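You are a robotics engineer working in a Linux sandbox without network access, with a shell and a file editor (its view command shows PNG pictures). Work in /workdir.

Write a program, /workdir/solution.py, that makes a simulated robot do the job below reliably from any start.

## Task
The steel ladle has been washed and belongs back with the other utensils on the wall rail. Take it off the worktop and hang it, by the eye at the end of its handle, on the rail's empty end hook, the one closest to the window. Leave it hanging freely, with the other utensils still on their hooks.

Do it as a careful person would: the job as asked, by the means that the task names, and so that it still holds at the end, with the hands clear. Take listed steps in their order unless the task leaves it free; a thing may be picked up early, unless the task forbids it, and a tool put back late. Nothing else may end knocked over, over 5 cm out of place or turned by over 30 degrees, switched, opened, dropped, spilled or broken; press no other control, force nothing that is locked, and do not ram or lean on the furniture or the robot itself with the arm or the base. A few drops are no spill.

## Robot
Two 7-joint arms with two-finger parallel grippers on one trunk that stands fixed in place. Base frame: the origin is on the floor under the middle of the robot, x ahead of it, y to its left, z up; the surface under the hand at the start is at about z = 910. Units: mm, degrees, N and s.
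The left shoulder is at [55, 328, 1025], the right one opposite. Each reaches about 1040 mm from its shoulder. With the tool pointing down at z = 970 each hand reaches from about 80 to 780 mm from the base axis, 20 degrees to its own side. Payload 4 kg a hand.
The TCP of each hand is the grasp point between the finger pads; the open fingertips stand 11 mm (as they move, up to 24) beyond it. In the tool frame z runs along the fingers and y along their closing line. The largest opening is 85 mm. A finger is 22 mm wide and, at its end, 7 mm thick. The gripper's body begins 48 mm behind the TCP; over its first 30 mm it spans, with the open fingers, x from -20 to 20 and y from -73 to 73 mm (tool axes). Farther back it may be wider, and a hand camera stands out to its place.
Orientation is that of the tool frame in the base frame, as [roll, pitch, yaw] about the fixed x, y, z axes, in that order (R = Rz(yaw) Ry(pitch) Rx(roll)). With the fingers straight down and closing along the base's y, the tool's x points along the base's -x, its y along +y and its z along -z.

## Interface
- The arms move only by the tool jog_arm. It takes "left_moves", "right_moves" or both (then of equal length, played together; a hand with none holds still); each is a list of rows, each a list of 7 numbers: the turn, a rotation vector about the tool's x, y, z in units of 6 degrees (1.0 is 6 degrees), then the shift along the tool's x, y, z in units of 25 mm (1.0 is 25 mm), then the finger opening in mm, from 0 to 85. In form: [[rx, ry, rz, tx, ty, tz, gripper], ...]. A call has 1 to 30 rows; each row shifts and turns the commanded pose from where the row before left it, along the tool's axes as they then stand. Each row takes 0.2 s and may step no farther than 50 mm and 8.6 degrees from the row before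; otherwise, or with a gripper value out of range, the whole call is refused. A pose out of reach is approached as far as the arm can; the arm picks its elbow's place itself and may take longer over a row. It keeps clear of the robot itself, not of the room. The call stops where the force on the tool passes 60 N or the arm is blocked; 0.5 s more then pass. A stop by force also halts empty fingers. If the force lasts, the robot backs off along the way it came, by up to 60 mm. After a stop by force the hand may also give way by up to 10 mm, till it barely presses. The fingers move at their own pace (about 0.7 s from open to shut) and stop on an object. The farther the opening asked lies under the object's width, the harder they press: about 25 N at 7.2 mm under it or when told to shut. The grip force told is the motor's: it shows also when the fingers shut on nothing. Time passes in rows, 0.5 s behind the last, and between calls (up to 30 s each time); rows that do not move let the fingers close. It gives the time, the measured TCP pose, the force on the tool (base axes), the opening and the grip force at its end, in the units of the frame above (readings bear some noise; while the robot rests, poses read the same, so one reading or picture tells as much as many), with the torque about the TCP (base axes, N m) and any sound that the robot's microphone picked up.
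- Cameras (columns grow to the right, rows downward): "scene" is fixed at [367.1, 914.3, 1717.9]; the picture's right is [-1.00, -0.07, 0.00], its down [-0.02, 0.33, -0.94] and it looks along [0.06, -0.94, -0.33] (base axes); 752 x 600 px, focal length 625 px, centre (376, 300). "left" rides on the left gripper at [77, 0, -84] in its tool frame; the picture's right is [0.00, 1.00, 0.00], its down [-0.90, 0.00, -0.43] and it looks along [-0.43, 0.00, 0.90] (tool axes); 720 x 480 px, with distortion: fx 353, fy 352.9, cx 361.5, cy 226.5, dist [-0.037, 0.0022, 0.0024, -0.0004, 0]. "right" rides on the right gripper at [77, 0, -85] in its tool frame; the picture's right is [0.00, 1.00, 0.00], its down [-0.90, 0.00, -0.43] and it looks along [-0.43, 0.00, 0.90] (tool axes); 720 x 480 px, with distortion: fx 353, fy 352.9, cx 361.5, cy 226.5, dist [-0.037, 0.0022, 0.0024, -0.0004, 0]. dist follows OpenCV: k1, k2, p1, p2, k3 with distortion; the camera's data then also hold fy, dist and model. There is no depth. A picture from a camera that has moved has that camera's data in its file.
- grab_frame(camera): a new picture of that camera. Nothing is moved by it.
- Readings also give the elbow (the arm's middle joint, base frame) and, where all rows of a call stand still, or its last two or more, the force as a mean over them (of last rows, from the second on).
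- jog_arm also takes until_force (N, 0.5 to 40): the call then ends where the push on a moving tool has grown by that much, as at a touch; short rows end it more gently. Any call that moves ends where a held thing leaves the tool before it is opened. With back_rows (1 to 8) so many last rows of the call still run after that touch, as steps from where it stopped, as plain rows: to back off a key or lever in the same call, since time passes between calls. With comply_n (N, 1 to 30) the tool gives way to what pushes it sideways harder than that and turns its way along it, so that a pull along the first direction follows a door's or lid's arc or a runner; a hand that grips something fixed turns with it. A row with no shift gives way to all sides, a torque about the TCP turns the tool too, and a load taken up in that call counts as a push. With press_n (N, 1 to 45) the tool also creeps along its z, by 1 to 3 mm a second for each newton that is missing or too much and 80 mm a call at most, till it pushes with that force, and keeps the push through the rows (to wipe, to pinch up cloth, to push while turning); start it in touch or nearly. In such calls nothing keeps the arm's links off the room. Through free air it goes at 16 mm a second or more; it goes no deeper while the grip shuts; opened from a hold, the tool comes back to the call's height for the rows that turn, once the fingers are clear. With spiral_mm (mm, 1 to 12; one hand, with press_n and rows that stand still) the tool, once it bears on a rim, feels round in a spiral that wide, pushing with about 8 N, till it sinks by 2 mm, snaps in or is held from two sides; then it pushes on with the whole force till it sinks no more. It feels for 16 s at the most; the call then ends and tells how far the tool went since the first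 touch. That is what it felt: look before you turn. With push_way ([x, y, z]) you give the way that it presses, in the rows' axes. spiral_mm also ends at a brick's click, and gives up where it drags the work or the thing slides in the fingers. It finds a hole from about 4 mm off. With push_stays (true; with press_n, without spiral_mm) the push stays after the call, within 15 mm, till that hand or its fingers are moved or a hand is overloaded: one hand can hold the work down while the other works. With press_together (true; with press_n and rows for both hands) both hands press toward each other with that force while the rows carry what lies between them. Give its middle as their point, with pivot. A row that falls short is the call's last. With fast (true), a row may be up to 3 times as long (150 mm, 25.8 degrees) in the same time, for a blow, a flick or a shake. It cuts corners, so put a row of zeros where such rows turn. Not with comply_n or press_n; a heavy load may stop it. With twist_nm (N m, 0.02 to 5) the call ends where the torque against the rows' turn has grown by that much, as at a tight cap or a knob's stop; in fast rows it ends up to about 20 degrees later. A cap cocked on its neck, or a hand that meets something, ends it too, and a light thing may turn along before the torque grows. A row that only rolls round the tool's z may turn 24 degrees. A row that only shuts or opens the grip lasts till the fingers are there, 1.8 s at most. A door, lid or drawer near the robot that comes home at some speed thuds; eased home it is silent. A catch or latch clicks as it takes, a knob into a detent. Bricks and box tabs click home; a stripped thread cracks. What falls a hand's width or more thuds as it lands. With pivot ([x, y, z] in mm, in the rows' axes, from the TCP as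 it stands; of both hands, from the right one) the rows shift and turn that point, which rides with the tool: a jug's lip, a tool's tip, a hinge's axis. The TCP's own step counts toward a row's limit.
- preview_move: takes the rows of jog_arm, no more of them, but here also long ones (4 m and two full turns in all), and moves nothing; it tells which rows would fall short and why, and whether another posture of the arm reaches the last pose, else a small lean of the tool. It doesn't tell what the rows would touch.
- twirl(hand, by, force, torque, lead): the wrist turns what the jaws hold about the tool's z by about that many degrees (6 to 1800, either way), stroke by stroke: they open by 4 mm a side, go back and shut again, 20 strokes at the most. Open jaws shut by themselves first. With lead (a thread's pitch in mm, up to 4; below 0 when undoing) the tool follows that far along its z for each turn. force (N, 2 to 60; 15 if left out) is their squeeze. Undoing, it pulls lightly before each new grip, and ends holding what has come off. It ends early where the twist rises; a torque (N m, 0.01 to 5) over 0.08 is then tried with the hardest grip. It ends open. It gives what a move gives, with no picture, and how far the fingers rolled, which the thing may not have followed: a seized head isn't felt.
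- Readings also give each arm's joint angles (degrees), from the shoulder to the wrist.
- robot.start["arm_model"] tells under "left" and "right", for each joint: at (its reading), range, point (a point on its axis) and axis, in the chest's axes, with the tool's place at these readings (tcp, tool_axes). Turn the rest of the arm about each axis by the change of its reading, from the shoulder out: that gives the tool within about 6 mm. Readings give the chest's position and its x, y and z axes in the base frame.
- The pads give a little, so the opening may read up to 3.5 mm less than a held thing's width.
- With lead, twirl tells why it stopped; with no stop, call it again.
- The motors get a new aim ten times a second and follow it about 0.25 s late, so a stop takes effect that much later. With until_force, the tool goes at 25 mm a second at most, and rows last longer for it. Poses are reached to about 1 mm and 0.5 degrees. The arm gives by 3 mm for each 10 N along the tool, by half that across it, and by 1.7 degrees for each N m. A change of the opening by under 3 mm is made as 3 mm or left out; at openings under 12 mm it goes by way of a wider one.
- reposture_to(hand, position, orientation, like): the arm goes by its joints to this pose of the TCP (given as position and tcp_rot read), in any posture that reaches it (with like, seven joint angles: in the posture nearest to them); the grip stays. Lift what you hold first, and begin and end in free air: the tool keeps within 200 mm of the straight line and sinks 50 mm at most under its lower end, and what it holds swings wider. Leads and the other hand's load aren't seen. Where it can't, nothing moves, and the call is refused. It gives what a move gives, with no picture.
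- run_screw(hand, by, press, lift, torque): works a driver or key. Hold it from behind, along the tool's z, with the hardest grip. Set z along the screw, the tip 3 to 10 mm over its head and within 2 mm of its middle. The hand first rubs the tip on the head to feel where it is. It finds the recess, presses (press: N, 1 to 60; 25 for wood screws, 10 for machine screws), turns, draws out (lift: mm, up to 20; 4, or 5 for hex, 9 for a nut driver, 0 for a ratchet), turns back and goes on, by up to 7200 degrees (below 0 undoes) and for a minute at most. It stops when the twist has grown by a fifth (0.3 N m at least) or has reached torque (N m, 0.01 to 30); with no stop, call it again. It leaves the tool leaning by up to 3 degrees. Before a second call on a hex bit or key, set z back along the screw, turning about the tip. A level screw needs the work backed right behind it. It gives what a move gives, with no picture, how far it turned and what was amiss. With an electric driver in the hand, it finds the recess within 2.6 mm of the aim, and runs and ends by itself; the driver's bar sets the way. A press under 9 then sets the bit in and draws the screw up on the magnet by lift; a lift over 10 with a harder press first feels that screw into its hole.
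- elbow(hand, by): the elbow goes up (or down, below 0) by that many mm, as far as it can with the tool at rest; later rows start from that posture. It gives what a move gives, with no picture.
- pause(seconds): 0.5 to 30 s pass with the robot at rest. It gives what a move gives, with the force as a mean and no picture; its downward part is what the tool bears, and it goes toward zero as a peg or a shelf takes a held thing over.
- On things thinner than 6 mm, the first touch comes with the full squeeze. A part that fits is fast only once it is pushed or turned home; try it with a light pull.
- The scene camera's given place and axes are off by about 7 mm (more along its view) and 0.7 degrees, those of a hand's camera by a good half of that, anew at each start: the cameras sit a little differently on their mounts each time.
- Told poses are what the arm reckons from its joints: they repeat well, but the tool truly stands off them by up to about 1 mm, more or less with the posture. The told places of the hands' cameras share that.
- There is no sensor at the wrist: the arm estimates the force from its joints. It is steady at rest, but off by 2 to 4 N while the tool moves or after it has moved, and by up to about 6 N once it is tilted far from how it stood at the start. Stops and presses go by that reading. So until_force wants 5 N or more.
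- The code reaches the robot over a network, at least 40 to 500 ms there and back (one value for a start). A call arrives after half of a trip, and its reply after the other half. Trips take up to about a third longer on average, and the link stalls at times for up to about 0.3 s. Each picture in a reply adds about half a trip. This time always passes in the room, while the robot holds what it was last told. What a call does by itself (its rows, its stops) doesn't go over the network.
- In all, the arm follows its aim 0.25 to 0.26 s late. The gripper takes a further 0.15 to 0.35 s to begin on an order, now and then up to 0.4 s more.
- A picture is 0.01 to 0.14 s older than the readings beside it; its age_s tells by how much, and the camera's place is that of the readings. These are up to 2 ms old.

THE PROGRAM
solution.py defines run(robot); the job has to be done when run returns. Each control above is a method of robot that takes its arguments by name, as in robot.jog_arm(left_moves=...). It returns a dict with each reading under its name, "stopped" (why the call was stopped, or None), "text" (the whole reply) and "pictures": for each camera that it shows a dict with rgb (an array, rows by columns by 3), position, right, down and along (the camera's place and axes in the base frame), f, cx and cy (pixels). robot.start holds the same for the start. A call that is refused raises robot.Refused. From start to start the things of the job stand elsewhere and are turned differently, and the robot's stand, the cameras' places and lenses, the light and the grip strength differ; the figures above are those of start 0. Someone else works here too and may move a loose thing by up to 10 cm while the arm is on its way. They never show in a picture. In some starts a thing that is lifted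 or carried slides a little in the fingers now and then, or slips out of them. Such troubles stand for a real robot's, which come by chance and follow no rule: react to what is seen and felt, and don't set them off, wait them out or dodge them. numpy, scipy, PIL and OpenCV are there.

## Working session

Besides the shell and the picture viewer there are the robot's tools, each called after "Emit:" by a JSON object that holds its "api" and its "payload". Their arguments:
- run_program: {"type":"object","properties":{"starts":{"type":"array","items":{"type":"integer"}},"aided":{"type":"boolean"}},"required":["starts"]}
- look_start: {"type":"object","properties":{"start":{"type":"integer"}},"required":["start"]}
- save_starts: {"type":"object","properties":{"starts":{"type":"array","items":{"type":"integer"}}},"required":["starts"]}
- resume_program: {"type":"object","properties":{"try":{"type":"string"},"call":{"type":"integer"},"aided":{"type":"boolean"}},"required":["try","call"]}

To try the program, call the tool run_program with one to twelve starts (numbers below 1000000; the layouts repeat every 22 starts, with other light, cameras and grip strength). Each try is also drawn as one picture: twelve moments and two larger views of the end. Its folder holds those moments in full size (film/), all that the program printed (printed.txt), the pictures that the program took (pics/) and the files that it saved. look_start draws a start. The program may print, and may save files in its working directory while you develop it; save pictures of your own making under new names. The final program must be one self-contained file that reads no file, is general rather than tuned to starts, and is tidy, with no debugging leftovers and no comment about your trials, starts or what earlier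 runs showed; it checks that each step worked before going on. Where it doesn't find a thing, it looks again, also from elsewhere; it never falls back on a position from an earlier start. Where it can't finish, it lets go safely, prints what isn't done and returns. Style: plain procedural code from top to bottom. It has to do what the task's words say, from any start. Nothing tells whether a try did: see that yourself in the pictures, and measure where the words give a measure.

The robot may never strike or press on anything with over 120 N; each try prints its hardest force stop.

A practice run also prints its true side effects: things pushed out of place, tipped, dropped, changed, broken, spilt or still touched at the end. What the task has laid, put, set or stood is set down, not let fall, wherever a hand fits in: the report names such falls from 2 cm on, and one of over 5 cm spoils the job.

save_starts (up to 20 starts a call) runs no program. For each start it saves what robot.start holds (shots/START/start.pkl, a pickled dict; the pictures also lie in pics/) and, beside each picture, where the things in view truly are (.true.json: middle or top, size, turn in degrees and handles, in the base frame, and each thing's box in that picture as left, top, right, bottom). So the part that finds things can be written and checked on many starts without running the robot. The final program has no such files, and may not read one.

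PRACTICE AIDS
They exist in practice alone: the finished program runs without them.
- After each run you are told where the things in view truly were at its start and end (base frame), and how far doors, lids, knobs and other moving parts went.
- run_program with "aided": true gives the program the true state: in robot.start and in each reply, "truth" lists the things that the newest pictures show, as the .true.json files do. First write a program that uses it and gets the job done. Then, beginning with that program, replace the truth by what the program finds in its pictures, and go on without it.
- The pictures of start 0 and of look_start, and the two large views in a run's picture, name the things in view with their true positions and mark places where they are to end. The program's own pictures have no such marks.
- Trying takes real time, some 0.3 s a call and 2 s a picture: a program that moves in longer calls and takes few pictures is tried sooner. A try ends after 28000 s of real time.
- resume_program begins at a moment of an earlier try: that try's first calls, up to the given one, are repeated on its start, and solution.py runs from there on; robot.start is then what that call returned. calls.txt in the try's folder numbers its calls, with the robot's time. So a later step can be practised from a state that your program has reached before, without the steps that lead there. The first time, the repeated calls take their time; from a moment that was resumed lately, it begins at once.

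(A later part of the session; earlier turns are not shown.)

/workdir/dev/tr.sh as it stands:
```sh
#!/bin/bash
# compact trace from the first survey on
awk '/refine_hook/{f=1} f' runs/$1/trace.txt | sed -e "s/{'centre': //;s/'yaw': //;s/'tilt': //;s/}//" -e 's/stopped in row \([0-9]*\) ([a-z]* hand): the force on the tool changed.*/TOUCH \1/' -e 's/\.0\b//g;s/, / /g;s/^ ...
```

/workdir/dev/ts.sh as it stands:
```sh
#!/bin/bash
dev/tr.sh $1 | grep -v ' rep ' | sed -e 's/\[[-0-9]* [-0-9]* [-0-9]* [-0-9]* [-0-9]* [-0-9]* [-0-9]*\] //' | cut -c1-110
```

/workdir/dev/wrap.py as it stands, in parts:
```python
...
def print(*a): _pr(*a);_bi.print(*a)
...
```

Emit:
{"api": "run_program", "payload": {"starts": [44,45,46,47,48,49,50,51,52,53,54,55]}}

```text
start 44: the program ran to its end; ended at 148 s after 71 calls; force stops 0; side effects: none; picture: runs/019_start44/film.png
truly, at the start (base frame, mm): ladle middle [329.0, -74.0, 954.0], turned 2.0 degrees; left utensil rail hook top [792.0, -430.0, 1555.0], turned -90.0 degrees; dishwasher tablet middle [530.0, -191.0, 917.0], turned 90.0 degrees; greasy plate middle [600.0, 300.0, 920.0], turned 90.0 degrees; dishwasher tablet middle [530.0, -131.0, 917.0], turned 115.0 degrees; dishwasher tablet middle [530.0, -71.0, 917.0], turned 140.0 degrees
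truly, at the end (base frame, mm): ladle middle [798.0, -412.0, 1405.0], turned -72.0 degrees; left utensil rail hook top [792.0, -430.0, 1555.0], turned -90.0 degrees; whisk middle [793.0, -537.0, 1412.0], turned 92.0 degrees; slotted spoon middle [792.0, -730.0, 1397.0], turned 173.0 degrees
truly, parts that move: kitchen window handle turns from 0 (shut) to 90 (open) degrees: 0 at the start, 0 to 0 on the way, 0 at the end
Done: the ladle hangs on the end hook.

start 45: the program ran to its end; ended at 169 s after 72 calls; force stops 0; side effects: none; picture: runs/019_start45/film.png
truly, at the start (base frame, mm): ladle middle [446.0, -176.0, 954.0], turned 110.0 degrees; left utensil rail hook top [892.0, -430.0, 1555.0], turned -90.0 degrees; dishwasher tablet middle [630.0, -191.0, 917.0], turned 90.0 degrees; dishwasher tablet middle [630.0, -131.0, 917.0], turned 115.0 degrees; greasy plate middle [700.0, 300.0, 920.0], turned 90.0 degrees; dishwasher tablet middle [630.0, -71.0, 917.0], turned 140.0 degrees
truly, at the end (base frame, mm): ladle middle [893.0, -411.0, 1405.0], turned -88.0 degrees; left utensil rail hook top [892.0, -430.0, 1555.0], turned -90.0 degrees; whisk middle [893.0, -537.0, 1412.0], turned 92.0 degrees; slotted spoon middle [892.0, -730.0, 1397.0], turned 173.0 degrees
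truly, parts that move: kitchen window handle turns from 0 (shut) to 90 (open) degrees: 0 at the start, 0 to 0 on the way, 0 at the end
Done: the ladle hangs on the end hook.

start 46: the program ran to its end; ended at 155 s after 73 calls; force stops 0; side effects: none; picture: runs/019_start46/film.png
truly, at the start (base frame, mm): ladle middle [291.0, -232.0, 954.0], turned -26.0 degrees; left utensil rail hook top [792.0, -430.0, 1555.0], turned -90.0 degrees; dishwasher tablet middle [530.0, -191.0, 917.0], turned 90.0 degrees; greasy plate middle [600.0, 300.0, 920.0], turned 90.0 degrees; dishwasher tablet middle [530.0, -131.0, 917.0], turned 115.0 degrees; dishwasher tablet middle [530.0, -71.0, 917.0], turned 140.0 degrees; top kitchen sink unit drawer middle [416.0, -48.0, 786.0], slid to 0.0 (shut 0.0, open 475.0)
truly, at the end (base frame, mm): ladle middle [793.0, -412.0, 1405.0], turned -89.0 degrees; left utensil rail hook top [792.0, -430.0, 1555.0], turned -90.0 degrees; whisk middle [793.0, -537.0, 1412.0], turned 92.0 degrees; greasy plate middle [600.0, 300.0, 920.0], turned 90.0 degrees; slotted spoon middle [792.0, -730.0, 1397.0], turned 173.0 degrees
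truly, parts that move: top kitchen sink unit drawer slides from 0 (shut) to 475 (open) mm: 0 at the start, 0 to 0 on the way, 0 at the end; second kitchen sink unit drawer slides from 0 (shut) to 475 (open) mm: 0 at the start, 0 to 0 on the way, 0 at the end; kitchen window handle turns from 0 (shut) to 90 (open) degrees: 0 at the start, 0 to 0 on the way, 0 at the end
Done: the ladle hangs on the end hook.

start 47: the program ran to its end; ended at 168 s after 69 calls; force stops 0; side effects: none; picture: runs/019_start47/film.png
truly, at the start (base frame, mm): ladle middle [398.0, -115.0, 954.0], turned 79.0 degrees; left utensil rail hook top [792.0, -430.0, 1555.0], turned -90.0 degrees; dishwasher tablet middle [530.0, -191.0, 917.0], turned 90.0 degrees; greasy plate middle [600.0, 300.0, 920.0], turned 90.0 degrees; dishwasher tablet middle [530.0, -131.0, 917.0], turned 115.0 degrees; dishwasher tablet middle [530.0, -71.0, 917.0], turned 140.0 degrees; top kitchen sink unit drawer middle [416.0, -48.0, 786.0], slid to 0.0 (shut 0.0, open 475.0)
truly, at the end (base frame, mm): ladle middle [795.0, -412.0, 1405.0], turned -81.0 degrees; left utensil rail hook top [792.0, -430.0, 1555.0], turned -90.0 degrees; whisk middle [793.0, -537.0, 1412.0], turned 92.0 degrees; greasy plate middle [600.0, 300.0, 920.0], turned 90.0 degrees; slotted spoon middle [792.0, -730.0, 1397.0], turned 173.0 degrees
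truly, parts that move: top kitchen sink unit drawer slides from 0 (shut) to 475 (open) mm: 0 at the start, 0 to 0 on the way, 0 at the end; second kitchen sink unit drawer slides from 0 (shut) to 475 (open) mm: 0 at the start, 0 to 0 on the way, 0 at the end; third kitchen sink unit drawer slides from 0 (shut) to 475 (open) mm: 0 at the start, 0 to 0 on the way, 0 at the end; kitchen window handle turns from 0 (shut) to 90 (open) degrees: 0 at the start, 0 to 0 on the way, 0 at the end
Done: the ladle hangs on the end hook.

start 48: the program ran to its end; ended at 223 s after 107 calls; force stops 0; side effects: none; picture: runs/019_start48/film.png
truly, at the start (base frame, mm): ladle middle [269.0, 83.0, 954.0], turned 96.0 degrees; left utensil rail hook top [842.0, -430.0, 1555.0], turned -90.0 degrees; dishwasher tablet middle [580.0, -191.0, 917.0], turned 90.0 degrees; greasy plate middle [650.0, 300.0, 920.0], turned 90.0 degrees; dishwasher tablet middle [580.0, -131.0, 917.0], turned 115.0 degrees; dishwasher tablet middle [580.0, -71.0, 917.0], turned 140.0 degrees
truly, at the end (base frame, mm): ladle middle [842.0, -411.0, 1405.0], turned -94.0 degrees; left utensil rail hook top [842.0, -430.0, 1555.0], turned -90.0 degrees; whisk middle [843.0, -537.0, 1412.0], turned 92.0 degrees; greasy plate middle [650.0, 300.0, 920.0], turned 90.0 degrees; slotted spoon middle [842.0, -730.0, 1397.0], turned 173.0 degrees
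truly, parts that move: top kitchen sink unit drawer slides from 0 (shut) to 475 (open) mm: 0 at the start, 0 to 0 on the way, 0 at the end; second kitchen sink unit drawer slides from 0 (shut) to 475 (open) mm: 0 at the start, 0 to 0 on the way, 0 at the end; kitchen window handle turns from 0 (shut) to 90 (open) degrees: 0 at the start, 0 to 0 on the way, 0 at the end
Done: the ladle hangs on the end hook.

start 49: the program ran to its end; ended at 226 s after 106 calls; force stops 0; side effects: none; picture: runs/019_start49/film.png
truly, at the start (base frame, mm): ladle middle [301.0, 27.0, 954.0], turned 76.0 degrees; left utensil rail hook top [792.0, -430.0, 1555.0], turned -90.0 degrees; dishwasher tablet middle [530.0, -191.0, 917.0], turned 90.0 degrees; greasy plate middle [600.0, 300.0, 920.0], turned 90.0 degrees; dishwasher tablet middle [530.0, -131.0, 917.0], turned 115.0 degrees; dishwasher tablet middle [530.0, -71.0, 917.0], turned 140.0 degrees; top kitchen sink unit drawer middle [416.0, -48.0, 786.0], slid to 0.0 (shut 0.0, open 475.0)
truly, at the end (base frame, mm): ladle middle [794.0, -411.0, 1405.0], turned -85.0 degrees; left utensil rail hook top [792.0, -430.0, 1555.0], turned -90.0 degrees; whisk middle [793.0, -537.0, 1412.0], turned 92.0 degrees; greasy plate middle [600.0, 300.0, 920.0], turned 90.0 degrees; slotted spoon middle [792.0, -730.0, 1397.0], turned 173.0 degrees
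truly, parts that move: top kitchen sink unit drawer slides from 0 (shut) to 475 (open) mm: 0 at the start, 0 to 0 on the way, 0 at the end; kitchen window handle turns from 0 (shut) to 90 (open) degrees: 0 at the start, 0 to 0 on the way, 0 at the end
Done: the ladle hangs on the end hook.

start 50: the program ran to its end; ended at 149 s after 71 calls; force stops 0; side effects: none; picture: runs/019_start50/film.png
truly, at the start (base frame, mm): ladle middle [286.0, 12.0, 949.0], turned -19.0 degrees; left utensil rail hook top [792.0, -430.0, 1555.0], turned -90.0 degrees; dishwasher tablet middle [530.0, -191.0, 917.0], turned 90.0 degrees; greasy plate middle [600.0, 300.0, 920.0], turned 90.0 degrees; dishwasher tablet middle [530.0, -131.0, 917.0], turned 115.0 degrees; dishwasher tablet middle [530.0, -71.0, 917.0], turned 140.0 degrees; top kitchen sink unit drawer middle [416.0, -48.0, 786.0], slid to 0.0 (shut 0.0, open 475.0)
truly, at the end (base frame, mm): ladle middle [792.0, -412.0, 1405.0], turned -91.0 degrees; left utensil rail hook top [792.0, -430.0, 1555.0], turned -90.0 degrees; whisk middle [793.0, -537.0, 1412.0], turned 92.0 degrees; greasy plate middle [600.0, 300.0, 920.0], turned 90.0 degrees; slotted spoon middle [792.0, -730.0, 1397.0], turned 173.0 degrees
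truly, parts that move: top kitchen sink unit drawer slides from 0 (shut) to 475 (open) mm: 0 at the start, 0 to 0 on the way, 0 at the end; second kitchen sink unit drawer slides from 0 (shut) to 475 (open) mm: 0 at the start, 0 to 0 on the way, 0 at the end; kitchen window handle turns from 0 (shut) to 90 (open) degrees: 0 at the start, 0 to 0 on the way, 0 at the end
Done: the ladle hangs on the end hook.

start 51: the program ran to its end; ended at 152 s after 68 calls; force stops 0; side effects: none; picture: runs/019_start51/film.png
truly, at the start (base frame, mm): ladle middle [317.0, -284.0, 954.0], turned 56.0 degrees; left utensil rail hook top [792.0, -480.0, 1555.0], turned -90.0 degrees; dishwasher tablet middle [530.0, -241.0, 917.0], turned 90.0 degrees; dishwasher tablet middle [530.0, -181.0, 917.0], turned 115.0 degrees; greasy plate middle [600.0, 250.0, 920.0], turned 90.0 degrees; dishwasher tablet middle [530.0, -121.0, 917.0], turned 140.0 degrees; top kitchen sink unit drawer middle [416.0, -98.0, 786.0], slid to 0.0 (shut 0.0, open 475.0)
truly, at the end (base frame, mm): ladle middle [797.0, -461.0, 1405.0], turned -72.0 degrees; left utensil rail hook top [792.0, -480.0, 1555.0], turned -90.0 degrees; whisk middle [793.0, -587.0, 1412.0], turned 92.0 degrees; greasy plate middle [600.0, 250.0, 920.0], turned 90.0 degrees; slotted spoon middle [792.0, -780.0, 1397.0], turned 173.0 degrees
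truly, parts that move: top kitchen sink unit drawer slides from 0 (shut) to 475 (open) mm: 0 at the start, 0 to 0 on the way, 0 at the end; second kitchen sink unit drawer slides from 0 (shut) to 475 (open) mm: 0 at the start, 0 to 0 on the way, 0 at the end; kitchen window handle turns from 0 (shut) to 90 (open) degrees: 0 at the start, 0 to 0 on the way, 0 at the end; tap spout turns from 0 (shut) to 60 (open) degrees: 0 at the start, 0 to 0 on the way, 0 at the end
Done: the ladle hangs on the end hook.

start 52: the program ran to its end; ended at 189 s after 83 calls; force stops 0; side effects: none; picture: runs/019_start52/film.png
truly, at the start (base frame, mm): ladle middle [310.0, 28.0, 954.0], turned -98.0 degrees; left utensil rail hook top [842.0, -430.0, 1555.0], turned -90.0 degrees; dishwasher tablet middle [580.0, -191.0, 917.0], turned 90.0 degrees; greasy plate middle [650.0, 300.0, 920.0], turned 90.0 degrees; dishwasher tablet middle [580.0, -131.0, 917.0], turned 115.0 degrees; dishwasher tablet middle [580.0, -71.0, 917.0], turned 140.0 degrees
truly, at the end (base frame, mm): ladle middle [848.0, -412.0, 1405.0], turned -70.0 degrees; left utensil rail hook top [842.0, -430.0, 1555.0], turned -90.0 degrees; whisk middle [843.0, -537.0, 1412.0], turned 92.0 degrees; greasy plate middle [650.0, 300.0, 920.0], turned 90.0 degrees; slotted spoon middle [842.0, -730.0, 1397.0], turned 173.0 degrees
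truly, parts that move: top kitchen sink unit drawer slides from 0 (shut) to 475 (open) mm: 0 at the start, 0 to 0 on the way, 0 at the end; second kitchen sink unit drawer slides from 0 (shut) to 475 (open) mm: 0 at the start, 0 to 0 on the way, 0 at the end; third kitchen sink unit drawer slides from 0 (shut) to 475 (open) mm: 0 at the start, 0 to 0 on the way, 0 at the end; kitchen window handle turns from 0 (shut) to 90 (open) degrees: 0 at the start, 0 to 0 on the way, 0 at the end
Done: the ladle hangs on the end hook.

start 53: the program ran to its end; ended at 167 s after 74 calls; force stops 0; side effects: none; picture: runs/019_start53/film.png
truly, at the start (base frame, mm): ladle middle [372.0, -197.0, 954.0], turned 6.0 degrees; left utensil rail hook top [842.0, -430.0, 1555.0], turned -90.0 degrees; dishwasher tablet middle [580.0, -191.0, 917.0], turned 90.0 degrees; greasy plate middle [650.0, 300.0, 920.0], turned 90.0 degrees; dishwasher tablet middle [580.0, -131.0, 917.0], turned 115.0 degrees; dishwasher tablet middle [580.0, -71.0, 917.0], turned 140.0 degrees
truly, at the end (base frame, mm): ladle middle [847.0, -412.0, 1405.0], turned -74.0 degrees; left utensil rail hook top [842.0, -430.0, 1555.0], turned -90.0 degrees; whisk middle [843.0, -537.0, 1412.0], turned 92.0 degrees; greasy plate middle [650.0, 300.0, 920.0], turned 90.0 degrees; slotted spoon middle [842.0, -730.0, 1397.0], turned 173.0 degrees
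truly, parts that move: top kitchen sink unit drawer slides from 0 (shut) to 475 (open) mm: 0 at the start, 0 to 0 on the way, 0 at the end; kitchen window handle turns from 0 (shut) to 90 (open) degrees: 0 at the start, 0 to 0 on the way, 0 at the end
Done: the ladle hangs on the end hook.

start 54: the program ran to its end; ended at 176 s after 71 calls; force stops 0; side effects: none; picture: runs/019_start54/film.png
truly, at the start (base frame, mm): ladle middle [254.0, 9.0, 954.0], turned -94.0 degrees; left utensil rail hook top [792.0, -480.0, 1555.0], turned -90.0 degrees; dishwasher tablet middle [530.0, -241.0, 917.0], turned 90.0 degrees; dishwasher tablet middle [530.0, -181.0, 917.0], turned 115.0 degrees; greasy plate middle [600.0, 250.0, 920.0], turned 90.0 degrees; dishwasher tablet middle [530.0, -121.0, 917.0], turned 140.0 degrees; top kitchen sink unit drawer middle [416.0, -98.0, 786.0], slid to 0.0 (shut 0.0, open 475.0)
truly, at the end (base frame, mm): ladle middle [798.0, -463.0, 1405.0], turned -68.0 degrees; left utensil rail hook top [792.0, -480.0, 1555.0], turned -90.0 degrees; whisk middle [793.0, -587.0, 1412.0], turned 92.0 degrees; greasy plate middle [600.0, 250.0, 920.0], turned 90.0 degrees; slotted spoon middle [792.0, -780.0, 1397.0], turned 173.0 degrees
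truly, parts that move: top kitchen sink unit drawer slides from 0 (shut) to 475 (open) mm: 0 at the start, 0 to 0 on the way, 0 at the end; kitchen window handle turns from 0 (shut) to 90 (open) degrees: 0 at the start, 0 to 0 on the way, 0 at the end; tap spout turns from 0 (shut) to 60 (open) degrees: 0 at the start, 0 to 0 on the way, 0 at the end
Done: the ladle hangs on the end hook.

start 55: the program ran to its end; ended at 143 s after 68 calls; force stops 0; side effects: none; picture: runs/019_start55/film.png
truly, at the start (base frame, mm): ladle middle [425.0, -56.0, 954.0], turned -172.0 degrees; left utensil rail hook top [892.0, -480.0, 1555.0], turned -90.0 degrees; dishwasher tablet middle [630.0, -241.0, 917.0], turned 90.0 degrees; dishwasher tablet middle [630.0, -181.0, 917.0], turned 115.0 degrees; dishwasher tablet middle [630.0, -121.0, 917.0], turned 140.0 degrees; greasy plate middle [700.0, 250.0, 920.0], turned 90.0 degrees
truly, at the end (base frame, mm): ladle middle [894.0, -463.0, 1405.0], turned -86.0 degrees; left utensil rail hook top [892.0, -480.0, 1555.0], turned -90.0 degrees; whisk middle [893.0, -587.0, 1412.0], turned 92.0 degrees; slotted spoon middle [892.0, -780.0, 1397.0], turned 173.0 degrees
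truly, parts that move: kitchen window handle turns from 0 (shut) to 90 (open) degrees: 0 at the start, 0 to 0 on the way, 0 at the end
Done: the ladle hangs on the end hook.
```

```bash
cd /workdir && for s in 44 45 46 47 48 49 50 51 52 53 54 55; do echo "== $s: $(grep -E '^   (find_ladle|roll_face_up|pick_up|hand_over|hang|is_hanging|lay_down|see_in_right) ' runs/019_start$s/trace.txt | awk '{printf "%s:%s ",$1,$2}' | sed "s/\['//g;s/',//g;s/:None//g;s/:True/+/g;s/:False/-FAIL/g")"; grep -ihE 'thud|sound|left the|slid' runs/019_start$s/trace.txt | cut -c1-40,100-330; done; dev/ts.sh 019_start48 | head -70
```

```text
== 44: find_ladle:left pick_up+ see_in_right+ see_in_right+ hand_over+ see_in_right+ hang+ is_hanging+ 
== 45: find_ladle:left pick_up+ see_in_right+ see_in_right+ hand_over+ see_in_right+ hang+ is_hanging+ 
== 46: find_ladle:left pick_up+ see_in_right+ see_in_right+ hand_over+ see_in_right+ hang+ is_hanging+ 
== 47: find_ladle:left pick_up+ see_in_right+ see_in_right+ hand_over+ see_in_right+ hang+ is_hanging+ 
== 48: find_ladle:left pick_up-FAIL lay_down find_ladle:left pick_up-FAIL lay_down find_ladle:left pick_up-FAIL lay_down find_ladle:left pick_up+ see_in_right+ see_in_right+ hand_over+ see_in_right+ hang+ is_hanging+ 
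   #32 68.3 jog l [266.3, 103.3, 1014.7]ped in row 6 (left hand): the held thing left the tool; the commanded pose is now the measured one
   #44 92.7 jog l [268.6, 90.2, 1042.4] ped in row 8 (left hand): the held thing left the tool; the commanded pose is now the measured one
   #56 117.7 jog l [270.3, 79.3, 1027.9]pped in row 7 (left hand): the held thing left the tool; the commanded pose is now the measured one
== 49: find_ladle:left pick_up-FAIL lay_down find_ladle:left pick_up+ hand_over-FAIL lay_down find_ladle:left roll_face_up find_ladle:left pick_up+ see_in_right+ see_in_right+ hand_over+ see_in_right+ hang+ is_hanging+ 
   #30 66.4 jog l [303.1, 47.5, 1007.6] pped in row 6 (left hand): the held thing left the tool; the commanded pose is now the measured one
   #43 94.8 rep l [374.8, 36.5, 1094.0] d (left hand): the held thing left the tool; the commanded pose is now the measured one
== 50: find_ladle:left pick_up+ see_in_right+ see_in_right+ hand_over+ see_in_right+ hang+ is_hanging+ 
== 51: find_ladle:left pick_up+ see_in_right+ see_in_right+ hand_over+ see_in_right+ hang+ is_hanging+ 
== 52: find_ladle:left roll_face_up find_ladle:left pick_up+ see_in_right+ see_in_right+ hand_over+ see_in_right+ hang+ is_hanging+ 
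== 53: find_ladle:left pick_up+ see_in_right+ see_in_right+ hand_over+ see_in_right+ hang+ is_hanging+ 
== 54: find_ladle:left pick_up+ see_in_right+ see_in_right+ hand_over+ see_in_right+ hang+ is_hanging+ 
== 55: find_ladle:left pick_up+ see_in_right+ see_in_right+ hand_over+ see_in_right+ hang+ is_hanging+ 
refine_hook [[841.69 -430.84 1553.63] 0.57] 0.2s
#21 pic 6 left None
search_ladle [[267.42 83.35 96.5 2.3 0.7] 0.39] 2.1s
#23 pic 7 left None
search_ladle [[267.64 82.1 96.73 4.09 1.02] 0.48] 1.9s
#25 pic 8 left None
search_ladle [[268.35 81.88 96.22 2 0.08] 0.53] 1.9s
find_ladle ['left' [268.35 81.88 96.22 2 0.08]] 41.5s
#27 56.2 jog l [266.1 103.6 1017.5] w 28.3 F [-0.8 0.1 1.2]
#28 59.5 jog l [266.1 103.5 953.9] w 28.3 F [-0.1 0.1 -0.2]
#29 64.1 jog l [266.3 103.8 934.1] w 28.3 F [0.1 -0.3 1.7] TOUCH 20
#30 64.9 jog l [266.4 103.5 935.1] w 28.3 F [0.7 -0.1 1.4]
#31 66.5 jog l [266.5 103.5 935.1] w 12.2 F [1 0 1.4]
#32 68.3 jog l [266.3 103.3 1014.7] w 0 F [-0.1 -1.3 0.7] stopped in row 6 (left hand): the held thing left th
pick_up False 24.6s
#33 70.1 jog l [266.3 103.3 1014.7] w 16.1 F [-0.5 -0.9 0.7]
#34 72 jog l [265.9 103.5 1059.7] w 16.1 F [-1.2 -0.9 -0.4]
#35 73.8 jog l [265.9 104.1 1119.5] w 85 F [0.8 1.5 0]
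lay_down None 9.0s
#37 pic 9 left None
search_ladle [[271.03 68.49 95.35 -1.87 0.28] 0.53] 1.8s
find_ladle ['left' [271.03 68.49 95.35 -1.87 0.28]] 5.1s
#39 80.6 jog l [269.2 90 1016.9] w 28.3 F [0.5 -1.2 0.9]
#40 83.8 jog l [269.5 90.1 953.9] w 28.3 F [-0.7 0.2 0.9]
#41 88.1 jog l [269.1 90.5 934.1] w 28.3 F [-0.4 -0.7 2.2] TOUCH 18
#42 88.9 jog l [269.3 90.5 934.9] w 28.3 F [0 -0.6 1.9]
#43 90.6 jog l [269.3 90.5 934.8] w 12.2 F [-0.3 -0.5 1.8]
#44 92.7 jog l [268.6 90.2 1042.4] w 0 F [-0.4 -1.3 -1] stopped in row 8 (left hand): the held thing left the 
pick_up False 24.0s
#45 94.3 jog l [268.6 90.2 1042.5] w 16.1 F [-0.3 -1 -1.6]
#46 96.1 jog l [268.7 90.3 1087.7] w 16.1 F [-1.2 -0.7 -0.2]
#47 98 jog l [268.5 90.8 1147.2] w 85 F [-0.3 -1.1 0]
lay_down None 7.8s
#49 pic 10 left None
search_ladle [[272.3 57.11 94.29 -1.04 -0.41] 0.54] 1.7s
find_ladle ['left' [272.3 57.11 94.29 -1.04 -0.41]] 5.4s
#51 105.4 jog l [271.2 78.8 1018.3] w 28 F [-0.6 0.3 0.2]
#52 108.6 jog l [270.9 78.9 954.4] w 28 F [0.5 0.4 0.8]
#53 113.3 jog l [270.6 79 933.8] w 28 F [2.4 0.2 1.4] TOUCH 20
#54 114.2 jog l [270.7 79 934.9] w 28 F [2.2 0.1 0.8]
#55 115.8 jog l [270.6 79 934.9] w 12.9 F [1.7 0.2 0.7]
#56 117.7 jog l [270.3 79.3 1027.9] w 0 F [-1.1 -1.6 -1.2] stopped in row 7 (left hand): the held thing left t
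pick_up False 24.6s
#57 119.4 jog l [270.5 79.4 1028.1] w 16.1 F [-1.1 -1.5 -1.4]
#58 121.2 jog l [270.4 80.1 1073.3] w 16.1 F [-1.1 1.1 1.3]
#59 123.1 jog l [269.7 78.8 1133.6] w 85 F [-0.8 -0.2 0.4]
lay_down None 8.4s
#61 pic 11 left None
search_ladle [[275.66 37.48 93.17 -4.42 0.7] 0.55] 1.7s
find_ladle ['left' [275.66 37.48 93.17 -4.42 0.7]] 5.3s
#63 130.1 jog l [274.3 59.3 1016.7] w 28 F [-1.7 -0.3 0.6]
#64 133.4 jog l [274.3 59 953] w 28 F [-0.3 -0.7 0.4]
#65 137.9 jog l [274.4 59.1 934] w 28 F [0.1 -0.2 1.1] TOUCH 20
#66 138.8 jog l [274.2 59.5 935] w 28 F [0.2 -0.2 -0.1]
#67 140.4 jog l [274.2 59.5 935] w 12.9 F [-0.1 -0.2 -0.2]
#68 142.7 jog l [274.4 59.7 1044.9] w 12.9 F [-0.9 0.9 -0.7]
pick_up True 24.6s
REFUSED reposture_to right [ -3.  28.  -4. 118.  60. -97. -31.] it found no way there; nothing moved
#77 pic 12 right None
#79 pic 13 right None
fit_held [[542.62 64.22 1380.53] [178 69.6 -43.1] 0.5] 0.4s
#80 166.1 jog r [536.1 3.3 1284.9] w 45.1 F [-1.4 -3.3 1.4]
#81 168.8 jog r [559.9 41.9 1303.7] w 45.1 F [-1.2 -4.2 0]
#82 170.8 jog r [559.9 41.6 1303.7] w 3.8 F [-1.7 -3.9 0.2]
#83 pic 14 right None
fit_held [[542.64 65.57 1382.18] [171.4 70.6 -48.2] 0.65] 0.2s
see_in_right True 1.3s
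#84 173.2 jog l [570.2 35.4 1220.2] w 50 F [-1 -0.9 0.6]
#85 174.2 jog l [532.8 69.1 1220] w 50 F [-1.9 -1.8 0.8]
#86 176.8 jog l [510.4 88.4 1359.1] w 84.7 F [-1 -0.9 1.5]
```

View /workdir/runs/019_start48/film.png

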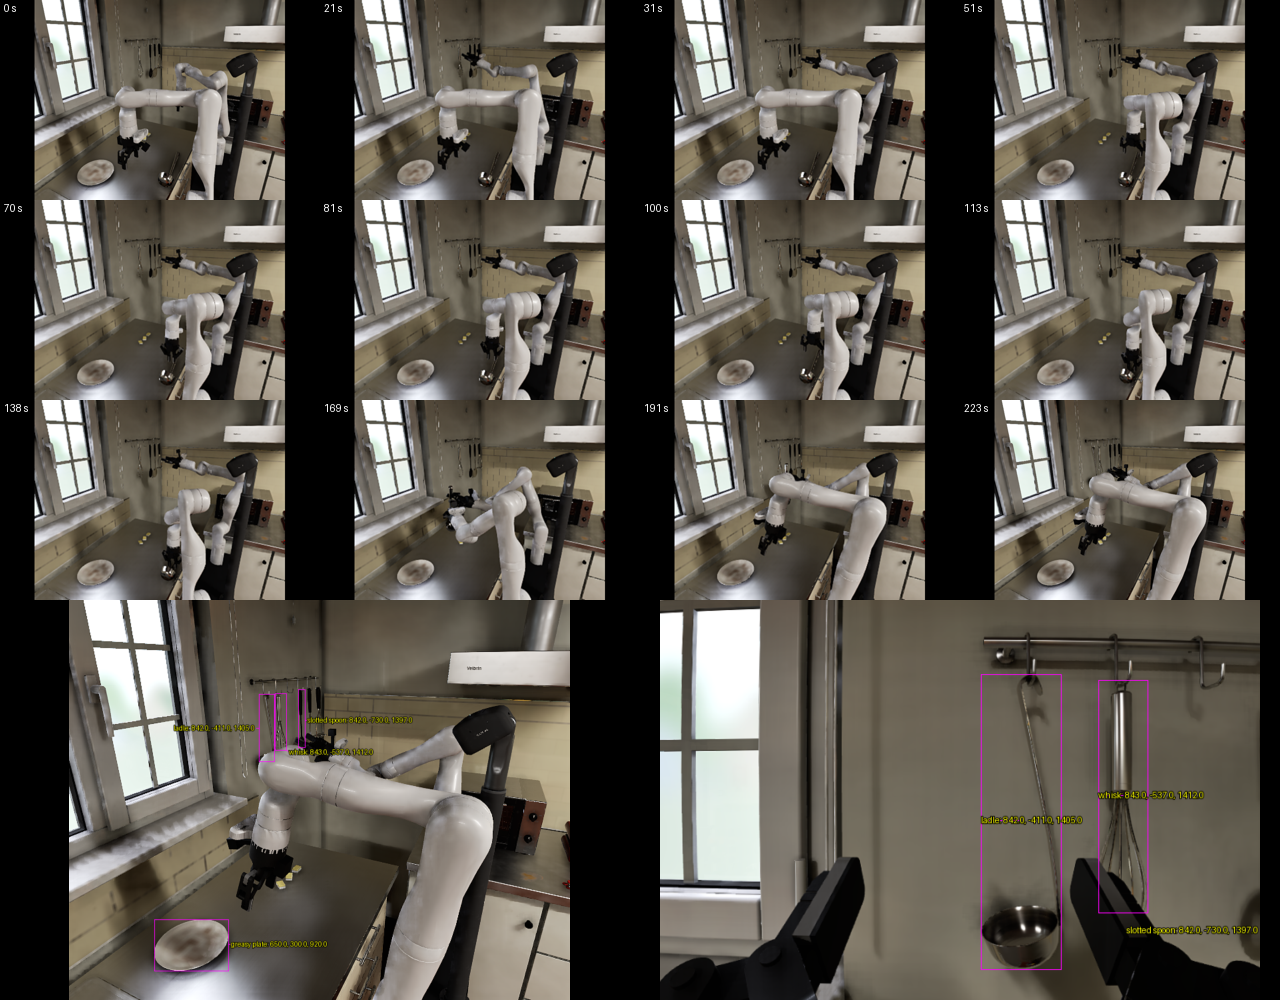

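```bash
cd /workdir && cat > solution.py <<'E'
import numpy as np
def run(robot):
    def show(tag, out):
        t=[t for t in out.get('truth',[]) if t['name']=='ladle']
        print(tag,out['clock'],out['left_position'],'w',out['left_gripper_width'],'g',out['left_gripper_force'],out['stopped'],[{k:x[k] for k in('centre','yaw','tilt')} for x in t])
    show('start',robot.start)
    now=robot.start
    for i in range(10):
        now=robot.jog_arm(left_moves=[[0,0,0,0,0,-0.55,0]])
        pic=robot.grab_frame(camera='left')
        show(i,dict(now,truth=pic.get('truth',[])))
    for i in range(3):
        now=robot.pause(seconds=3)
        pic=robot.grab_frame(camera='left')
        show(i,dict(now,truth=pic.get('truth',[])))
E
sed -n 28,34p runs/019_start48/calls.txt; cat runs/019_start48/printed.txt
```

```text
28 59.5 s jog_arm
29 64.1 s jog_arm
30 64.9 s jog_arm
31 66.5 s jog_arm
32 68.3 s jog_arm
33 70.1 s jog_arm
34 72.0 s jog_arm
Done: the ladle hangs on the end hook.
```

Emit:
{"api": "resume_program", "payload": {"try": "019_start48", "call": 31, "aided": true}}

```text
start 48: the program ran to its end; ended at 89 s after 26 calls; force stops 0; side effects: none; picture: runs/020_start48/film.png
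truly, at the start (base frame, mm): ladle middle [269.0, 83.0, 954.0], turned 96.0 degrees; left utensil rail hook top [842.0, -430.0, 1555.0], turned -90.0 degrees; dishwasher tablet middle [580.0, -191.0, 917.0], turned 90.0 degrees; greasy plate middle [650.0, 300.0, 920.0], turned 90.0 degrees; dishwasher tablet middle [580.0, -131.0, 917.0], turned 115.0 degrees; dishwasher tablet middle [580.0, -71.0, 917.0], turned 140.0 degrees
truly, at the end (base frame, mm): ladle middle [268.0, 73.0, 954.0], turned 96.0 degrees; left utensil rail hook top [842.0, -430.0, 1555.0], turned -90.0 degrees; whisk middle [843.0, -537.0, 1412.0], turned 92.0 degrees; top kitchen sink unit drawer middle [466.0, -48.0, 786.0], slid to 0.0 (shut 0.0, open 475.0); dishwasher tablet middle [580.0, -71.0, 917.0], turned 140.0 degrees; slotted spoon middle [842.0, -730.0, 1397.0], turned 173.0 degrees; dishwasher tablet middle [580.0, -131.0, 917.0], turned 115.0 degrees
truly, parts that move: top kitchen sink unit drawer slides from 0 (shut) to 475 (open) mm: 0 at the start, 0 to 0 on the way, 0 at the end; second kitchen sink unit drawer slides from 0 (shut) to 475 (open) mm: 0 at the start, 0 to 0 on the way, 0 at the end
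start 66.5 [266.5, 103.8, 935.0] w 12.2 g 21.4 None [{'centre': [269.0, 83.0, 954.0], 'yaw': 96.0, 'tilt': 0}]
0 67.4 [266.4, 103.8, 948.9] w 12.2 g 22.2 None [{'centre': [269.0, 83.0, 967.0], 'yaw': 96.0, 'tilt': 1}]
1 68.5 [266.0, 103.6, 963.0] w 12.2 g 21.4 None [{'centre': [269.0, 83.0, 981.0], 'yaw': 96.0, 'tilt': 1}]
2 69.5 [265.9, 103.6, 977.0] w 11.2 g 1.5 None [{'centre': [267.0, 74.0, 955.0], 'yaw': 96.0, 'tilt': 4}]
3 70.3 [266.0, 103.5, 979.7] w 0.0 g 18.6 stopped in row 1 (left hand): the held thing left the tool; the commanded pose is now the measured one [{'centre': [268.0, 73.0, 954.0], 'yaw': 96.0, 'tilt': 3}]
4 71.4 [265.9, 103.6, 993.3] w 0.0 g 17.8 None [{'centre': [268.0, 73.0, 954.0], 'yaw': 96.0, 'tilt': 4}]
5 72.5 [266.0, 103.5, 1008.0] w 0.0 g 17.7 None [{'centre': [268.0, 73.0, 954.0], 'yaw': 96.0, 'tilt': 4}]
6 73.5 [265.6, 103.6, 1021.0] w 0.0 g 18.1 None [{'centre': [268.0, 73.0, 954.0], 'yaw': 96.0, 'tilt': 4}]
7 74.6 [265.4, 103.9, 1034.6] w 0.0 g 17.7 None [{'centre': [268.0, 73.0, 954.0], 'yaw': 96.0, 'tilt': 4}]
8 75.7 [265.7, 103.5, 1048.8] w 0.0 g 18.0 None [{'centre': [268.0, 73.0, 954.0], 'yaw': 96.0, 'tilt': 4}]
9 76.7 [265.8, 103.7, 1062.9] w 0.0 g 17.8 None [{'centre': [268.0, 73.0, 954.0], 'yaw': 96.0, 'tilt': 4}]
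0 80.6 [265.8, 103.7, 1062.5] w 0.0 g 17.6 None [{'centre': [268.0, 73.0, 954.0], 'yaw': 96.0, 'tilt': 4}]
1 84.5 [265.8, 103.7, 1062.5] w 0.0 g 18.0 None [{'centre': [268.0, 73.0, 954.0], 'yaw': 96.0, 'tilt': 4}]
2 88.3 [265.8, 103.7, 1062.5] w 0.0 g 18.2 None [{'centre': [268.0, 73.0, 954.0], 'yaw': 96.0, 'tilt': 4}]
```

```bash
cd /workdir && grep -B1 -H 'held thing left' runs/0*/trace.txt | sed -e 's/\[[-0-9, ]*\] w/w/' -e 's/runs.//;s/trace.txt//' | cut -c1-110; echo; grep -c 'pick_up True' runs/01[2-9]*/trace.txt | awk -F: '{s+=$2} END{print s, NR}'; grep -h -B2 'pick_up True' runs/019*/trace.txt | grep -o ' w [0-9.]*' | tr '\n' ' '
```

```text
014_start27/-   pick_up False 93.1s
014_start27/:   #31 72.6 rep l [302.7, 46.9, 1045.6] w 0.0 F [-0.8, -0.4, 1.1] stopped (left hand): the held t
--
014_start28/-   pinch True 57.8s
014_start28/:   #31 76.1 jog l [307.0, 5.2, 1008.5] w 0.0 F [2.8, -0.2, -1.3] stopped in row 6 (left hand): th
--
014_start28/-   pinch True 57.6s
014_start28/:   #49 123.8 jog l [286.7, 3.6, 1019.7] w 0.0 F [0.1, -0.4, 0.5] stopped in row 7 (left hand): th
--
014_start28/-   #123 348.2 jog l [404.8, 48.1, 940.3] w 28.4 F [1.3, 0.5, -1.5]
014_start28/:   #124 350.2 jog l [404.6, 48.0, 943.1] w 0.0 F [1.4, 0.4, -1.8] stopped in row 1 (left hand): t
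--
014_start33/-   pinch True 54.6s
014_start33/:   #69 177.1 jog l [445.5, 66.9, 940.9] w 0.0 F [0.3, 0.2, 1.4] stopped in row 6 (left hand): the
--
014_start33/-   #83 215.7 jog l [449.8, 51.2, 940.3] w 28.6 F [1.1, 0.0, 1.0]
014_start33/:   #84 217.8 jog l [450.1, 50.6, 942.6] w 0.0 F [0.9, -0.4, 2.1] stopped in row 3 (left hand): th
--
014_start33/-   pinch True 56.7s
014_start33/:   #133 339.0 jog l [401.6, 56.5, 940.4] w 0.0 F [1.7, -1.3, 1.2] stopped in row 5 (left hand): t
--
014_start35/-   pinch True 57.3s
014_start35/:   #38 87.7 jog r [397.9, -291.9, 944.2] w 0.0 F [-1.7, 0.8, 1.0] stopped in row 3 (right hand): 
--
014_start35/-   pinch True 58.9s
014_start35/:   #80 198.9 jog r [395.4, -284.6, 944.0] w 0.0 F [-0.9, -0.7, 0.5] stopped in row 4 (right hand)
--
014_start35/-   pinch True 54.5s
014_start35/:   #119 299.1 jog r [392.6, -274.5, 942.2] w 0.0 F [-0.8, -0.3, -0.4] stopped in row 5 (right han
--
014_start35/-   pinch True 54.9s
014_start35/:   #160 400.9 jog r [401.4, -298.6, 941.9] w 0.0 F [-1.1, 0.1, 0.1] stopped in row 6 (right hand)
--
014_start37/-   pinch True 53.7s
014_start37/:   #87 192.0 jog l [402.7, 31.3, 943.6] w 0.0 F [0.6, 3.1, 1.4] stopped in row 4 (left hand): the
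--
015_start36/-   #66 156.1 jog l [403.6, -20.4, 935.2] w 12.8 F [3.6, -1.0, 1.0]
015_start36/:   #67 157.5 jog l [403.2, -20.3, 998.6] w 0.0 F [2.8, -0.5, -1.2] stopped in row 5 (left hand): 
--
019_start48/-   #31 66.5 jog l [266.5, 103.5, 935.1] w 12.2 F [1.0, 0.0, 1.4]
019_start48/:   #32 68.3 jog l [266.3, 103.3, 1014.7] w 0.0 F [-0.1, -1.3, 0.7] stopped in row 6 (left hand): 
--
019_start48/-   #43 90.6 jog l [269.3, 90.5, 934.8] w 12.2 F [-0.3, -0.5, 1.8]
019_start48/:   #44 92.7 jog l [268.6, 90.2, 1042.4] w 0.0 F [-0.4, -1.3, -1.0] stopped in row 8 (left hand): 
--
019_start48/-   #55 115.8 jog l [270.6, 79.0, 934.9] w 12.9 F [1.7, 0.2, 0.7]
019_start48/:   #56 117.7 jog l [270.3, 79.3, 1027.9] w 0.0 F [-1.1, -1.6, -1.2] stopped in row 7 (left hand):
--
019_start49/-   #29 64.7 jog l [303.8, 47.8, 935.4] w 12.9 F [-0.4, 0.4, -0.9]
019_start49/:   #30 66.4 jog l [303.1, 47.5, 1007.6] w 0.0 F [-0.4, -0.1, -2.1] stopped in row 6 (left hand): 
--
019_start49/-   pick_up True 26.0s
019_start49/:   #43 94.8 rep l [374.8, 36.5, 1094.0] w 0.0 F [-0.2, 0.9, 0.1] stopped (left hand): the held th

40 51
 w 12.7  w 12.7  w 12.8  w 12.8  w 12.9  w 12.9  w 12.8  w 12.5  w 12.9  w 12.9  w 12.9  w 12.9  w 12.3  w 12.3  w 12.9  w 12.9  w 12.9  w 12.9  w 12.7  w 12.7  w 12.7  w 12.7  w 12.2  w 12.2  w 12.8  w 12.8 
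```

Emit:
{"api": "resume_program", "payload": {"try": "019_start48", "call": 31, "aided": true}}

```text
start 48: the program ran to its end; ended at 89 s after 26 calls; force stops 0; side effects: ladle is still touched; picture: runs/021_start48/film.png
truly, at the start (base frame, mm): ladle middle [269.0, 83.0, 954.0], turned 96.0 degrees; left utensil rail hook top [842.0, -430.0, 1555.0], turned -90.0 degrees; dishwasher tablet middle [580.0, -191.0, 917.0], turned 90.0 degrees; greasy plate middle [650.0, 300.0, 920.0], turned 90.0 degrees; dishwasher tablet middle [580.0, -131.0, 917.0], turned 115.0 degrees; dishwasher tablet middle [580.0, -71.0, 917.0], turned 140.0 degrees
truly, at the end (base frame, mm): ladle middle [268.0, 87.0, 1092.0], turned 96.0 degrees; left utensil rail hook top [842.0, -430.0, 1555.0], turned -90.0 degrees; whisk middle [843.0, -537.0, 1412.0], turned 92.0 degrees; top kitchen sink unit drawer middle [466.0, -48.0, 786.0], slid to 0.0 (shut 0.0, open 475.0); dishwasher tablet middle [580.0, -71.0, 917.0], turned 140.0 degrees; slotted spoon middle [842.0, -730.0, 1397.0], turned 173.0 degrees; dishwasher tablet middle [580.0, -131.0, 917.0], turned 115.0 degrees
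truly, parts that move: top kitchen sink unit drawer slides from 0 (shut) to 475 (open) mm: 0 at the start, 0 to 0 on the way, 0 at the end; second kitchen sink unit drawer slides from 0 (shut) to 475 (open) mm: 0 at the start, 0 to 0 on the way, 0 at the end
start 66.5 [266.5, 103.8, 935.0] w 12.2 g 21.4 None [{'centre': [269.0, 83.0, 954.0], 'yaw': 96.0, 'tilt': 0}]
0 67.4 [266.4, 103.8, 948.9] w 12.2 g 22.2 None [{'centre': [269.0, 83.0, 967.0], 'yaw': 96.0, 'tilt': 1}]
1 68.5 [266.0, 103.6, 963.0] w 12.2 g 21.4 None [{'centre': [269.0, 83.0, 981.0], 'yaw': 96.0, 'tilt': 1}]
2 69.5 [265.8, 103.6, 976.5] w 12.2 g 21.5 None [{'centre': [269.0, 83.0, 995.0], 'yaw': 96.0, 'tilt': 1}]
3 70.6 [265.5, 103.9, 989.5] w 12.2 g 22.5 None [{'centre': [268.0, 87.0, 1009.0], 'yaw': 96.0, 'tilt': 7}]
4 71.7 [265.9, 103.2, 1004.1] w 12.2 g 22.2 None [{'centre': [268.0, 87.0, 1024.0], 'yaw': 96.0, 'tilt': 7}]
5 72.7 [265.7, 103.7, 1018.2] w 12.2 g 21.4 None [{'centre': [268.0, 87.0, 1038.0], 'yaw': 96.0, 'tilt': 7}]
6 73.8 [265.6, 103.5, 1031.0] w 12.2 g 22.1 None [{'centre': [268.0, 87.0, 1051.0], 'yaw': 96.0, 'tilt': 7}]
7 74.9 [265.5, 103.7, 1045.5] w 12.2 g 21.7 None [{'centre': [268.0, 87.0, 1065.0], 'yaw': 96.0, 'tilt': 7}]
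8 76.0 [265.7, 103.4, 1058.5] w 12.2 g 22.0 None [{'centre': [268.0, 87.0, 1079.0], 'yaw': 96.0, 'tilt': 7}]
9 77.0 [265.6, 103.8, 1072.6] w 12.2 g 21.8 None [{'centre': [268.0, 87.0, 1092.0], 'yaw': 96.0, 'tilt': 7}]
0 80.9 [265.7, 103.6, 1072.2] w 12.2 g 21.6 None [{'centre': [268.0, 87.0, 1092.0], 'yaw': 96.0, 'tilt': 7}]
1 84.8 [265.7, 103.6, 1072.2] w 12.2 g 21.8 None [{'centre': [268.0, 87.0, 1092.0], 'yaw': 96.0, 'tilt': 7}]
2 88.6 [265.7, 103.6, 1072.2] w 12.2 g 21.6 None [{'centre': [268.0, 87.0, 1092.0], 'yaw': 96.0, 'tilt': 7}]
```

```bash
cd /workdir && for s in 44 45 46 47 48 49 50 51 52 53 54 55; do f=runs/019_start$s/trace.txt; echo "$s hook $(grep search_hook $f | sed 's/.*\], //;s/\].*//' | tr '\n' ' ') $(grep refine_hook $f | sed 's/.*refine_hook //;s/ [0-9.]*s$//') lie $(grep search_ladle $f | sed 's/.*\], //;s/\].*//' | tr '\n' ' ') held $(grep fit_held $f | sed 's/.*\], //;s/\].*//' | tr '\n' ' ') end $(grep fit_held $f | tail -1| sed 's/.*fit_held //;s/ [0-9.]*s$//')"; done; python3 - <<'E'
import ast,re
src=open('/workdir/main.py').read();t=ast.parse(src)
names=[n.id for n in ast.walk(t) if isinstance(n,ast.Name) and isinstance(n.ctx,ast.Load)]
top=[x.name for x in t.body if isinstance(x,ast.FunctionDef)]+[y.id for x in t.body if isinstance(x,ast.Assign) for y in ast.walk(x.targets[0]) if isinstance(y,ast.Name)]
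print('unused top',[n for n in top if n not in names])
for f in t.body:
    if isinstance(f,ast.FunctionDef):
        st={n.id for n in ast.walk(f) if isinstance(n,ast.Name) and isinstance(n.ctx,ast.Store)}|{a.arg for a in f.args.args}
        ld={n.id for n in ast.walk(f) if isinstance(n,ast.Name) and isinstance(n.ctx,ast.Load)}
        if st-ld-{'_'}: print(f.name,st-ld)
E
```

```text
44 hook 0.64  [[791.64, -429.92, 1554.47], 0.62] lie 0.54 0.62  held 0.6 0.74 0.55 0.5 0.55  end [[791.55, -414.69, 1557.28], [178.3, 78.3, -87.8], 0.55]
45 hook 0.61  [[890.69, -429.89, 1554.1], 0.56] lie 0.35 0.43 0.55  held 0.52 0.69 0.6 0.43 0.48  end [[888.91, -415.52, 1556.83], [178.0, 78.5, -88.8], 0.48]
46 hook 0.63  [[791.73, -429.84, 1553.68], 0.57] lie 0.3 0.52 0.53  held 0.55 0.6 0.56 0.49 0.47  end [[791.09, -414.22, 1554.81], [-177.0, 77.9, -88.9], 0.47]
47 hook 0.65  [[792.09, -429.48, 1553.13], 0.61] lie 0.5 0.51  held 0.6 0.72 0.61 0.55 0.54  end [[791.96, -413.93, 1555.63], [172.0, 78.2, -93.7], 0.54]
48 hook 0.66  [[841.69, -430.84, 1553.63], 0.57] lie 0.39 0.48 0.53 0.53 0.54 0.55  held 0.5 0.65 0.57 0.53 0.53  end [[839.95, -414.98, 1556.07], [169.7, 78.1, -100.6], 0.53]
49 hook 0.64  [[791.74, -430.11, 1553.8], 0.63] lie 0.45 0.55 0.55 0.41 0.51 0.51  held 0.6 0.7 0.55 0.58 0.55  end [[790.2, -414.64, 1556.05], [175.7, 78.6, -90.1], 0.55]
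50 hook 0.64  [[789.63, -427.82, 1555.51], 0.6] lie 0.46 0.51  held 0.65 0.71 0.57 0.58 0.52  end [[791.04, -412.05, 1558.58], [173.6, 78.0, -96.6], 0.52]
51 hook 0.68  [[790.99, -480.1, 1554.67], 0.59] lie 0.49 0.6  held 0.64 0.71 0.59 0.52 0.53  end [[789.04, -464.62, 1557.92], [174.0, 78.7, -92.2], 0.53]
52 hook 0.69  [[842.87, -430.12, 1553.69], 0.66] lie 0.48 0.37 0.58 0.65  held 0.55 0.75 0.58 0.48 0.55  end [[842.61, -413.96, 1555.11], [-175.3, 78.1, -87.9], 0.55]
53 hook 0.67  [[842.05, -430.04, 1554.28], 0.56] lie 0.32 0.48 0.56  held 0.57 0.74 0.59 0.57 0.47  end [[841.38, -415.03, 1555.71], [-179.2, 78.1, -86.6], 0.47]
54 hook 0.6  [[790.39, -479.02, 1555.09], 0.61] lie 0.45 0.43  held 0.64 0.73 0.69 0.47 0.65  end [[791.04, -463.95, 1558.19], [177.2, 77.2, -88.6], 0.65]
55 hook 0.65  [[892.37, -479.11, 1554.45], 0.56] lie 0.41 0.52  held 0.53 0.65 0.53 0.56 0.54  end [[892.58, -463.52, 1558.14], [165.5, 78.0, -100.0], 0.54]
unused top []
```

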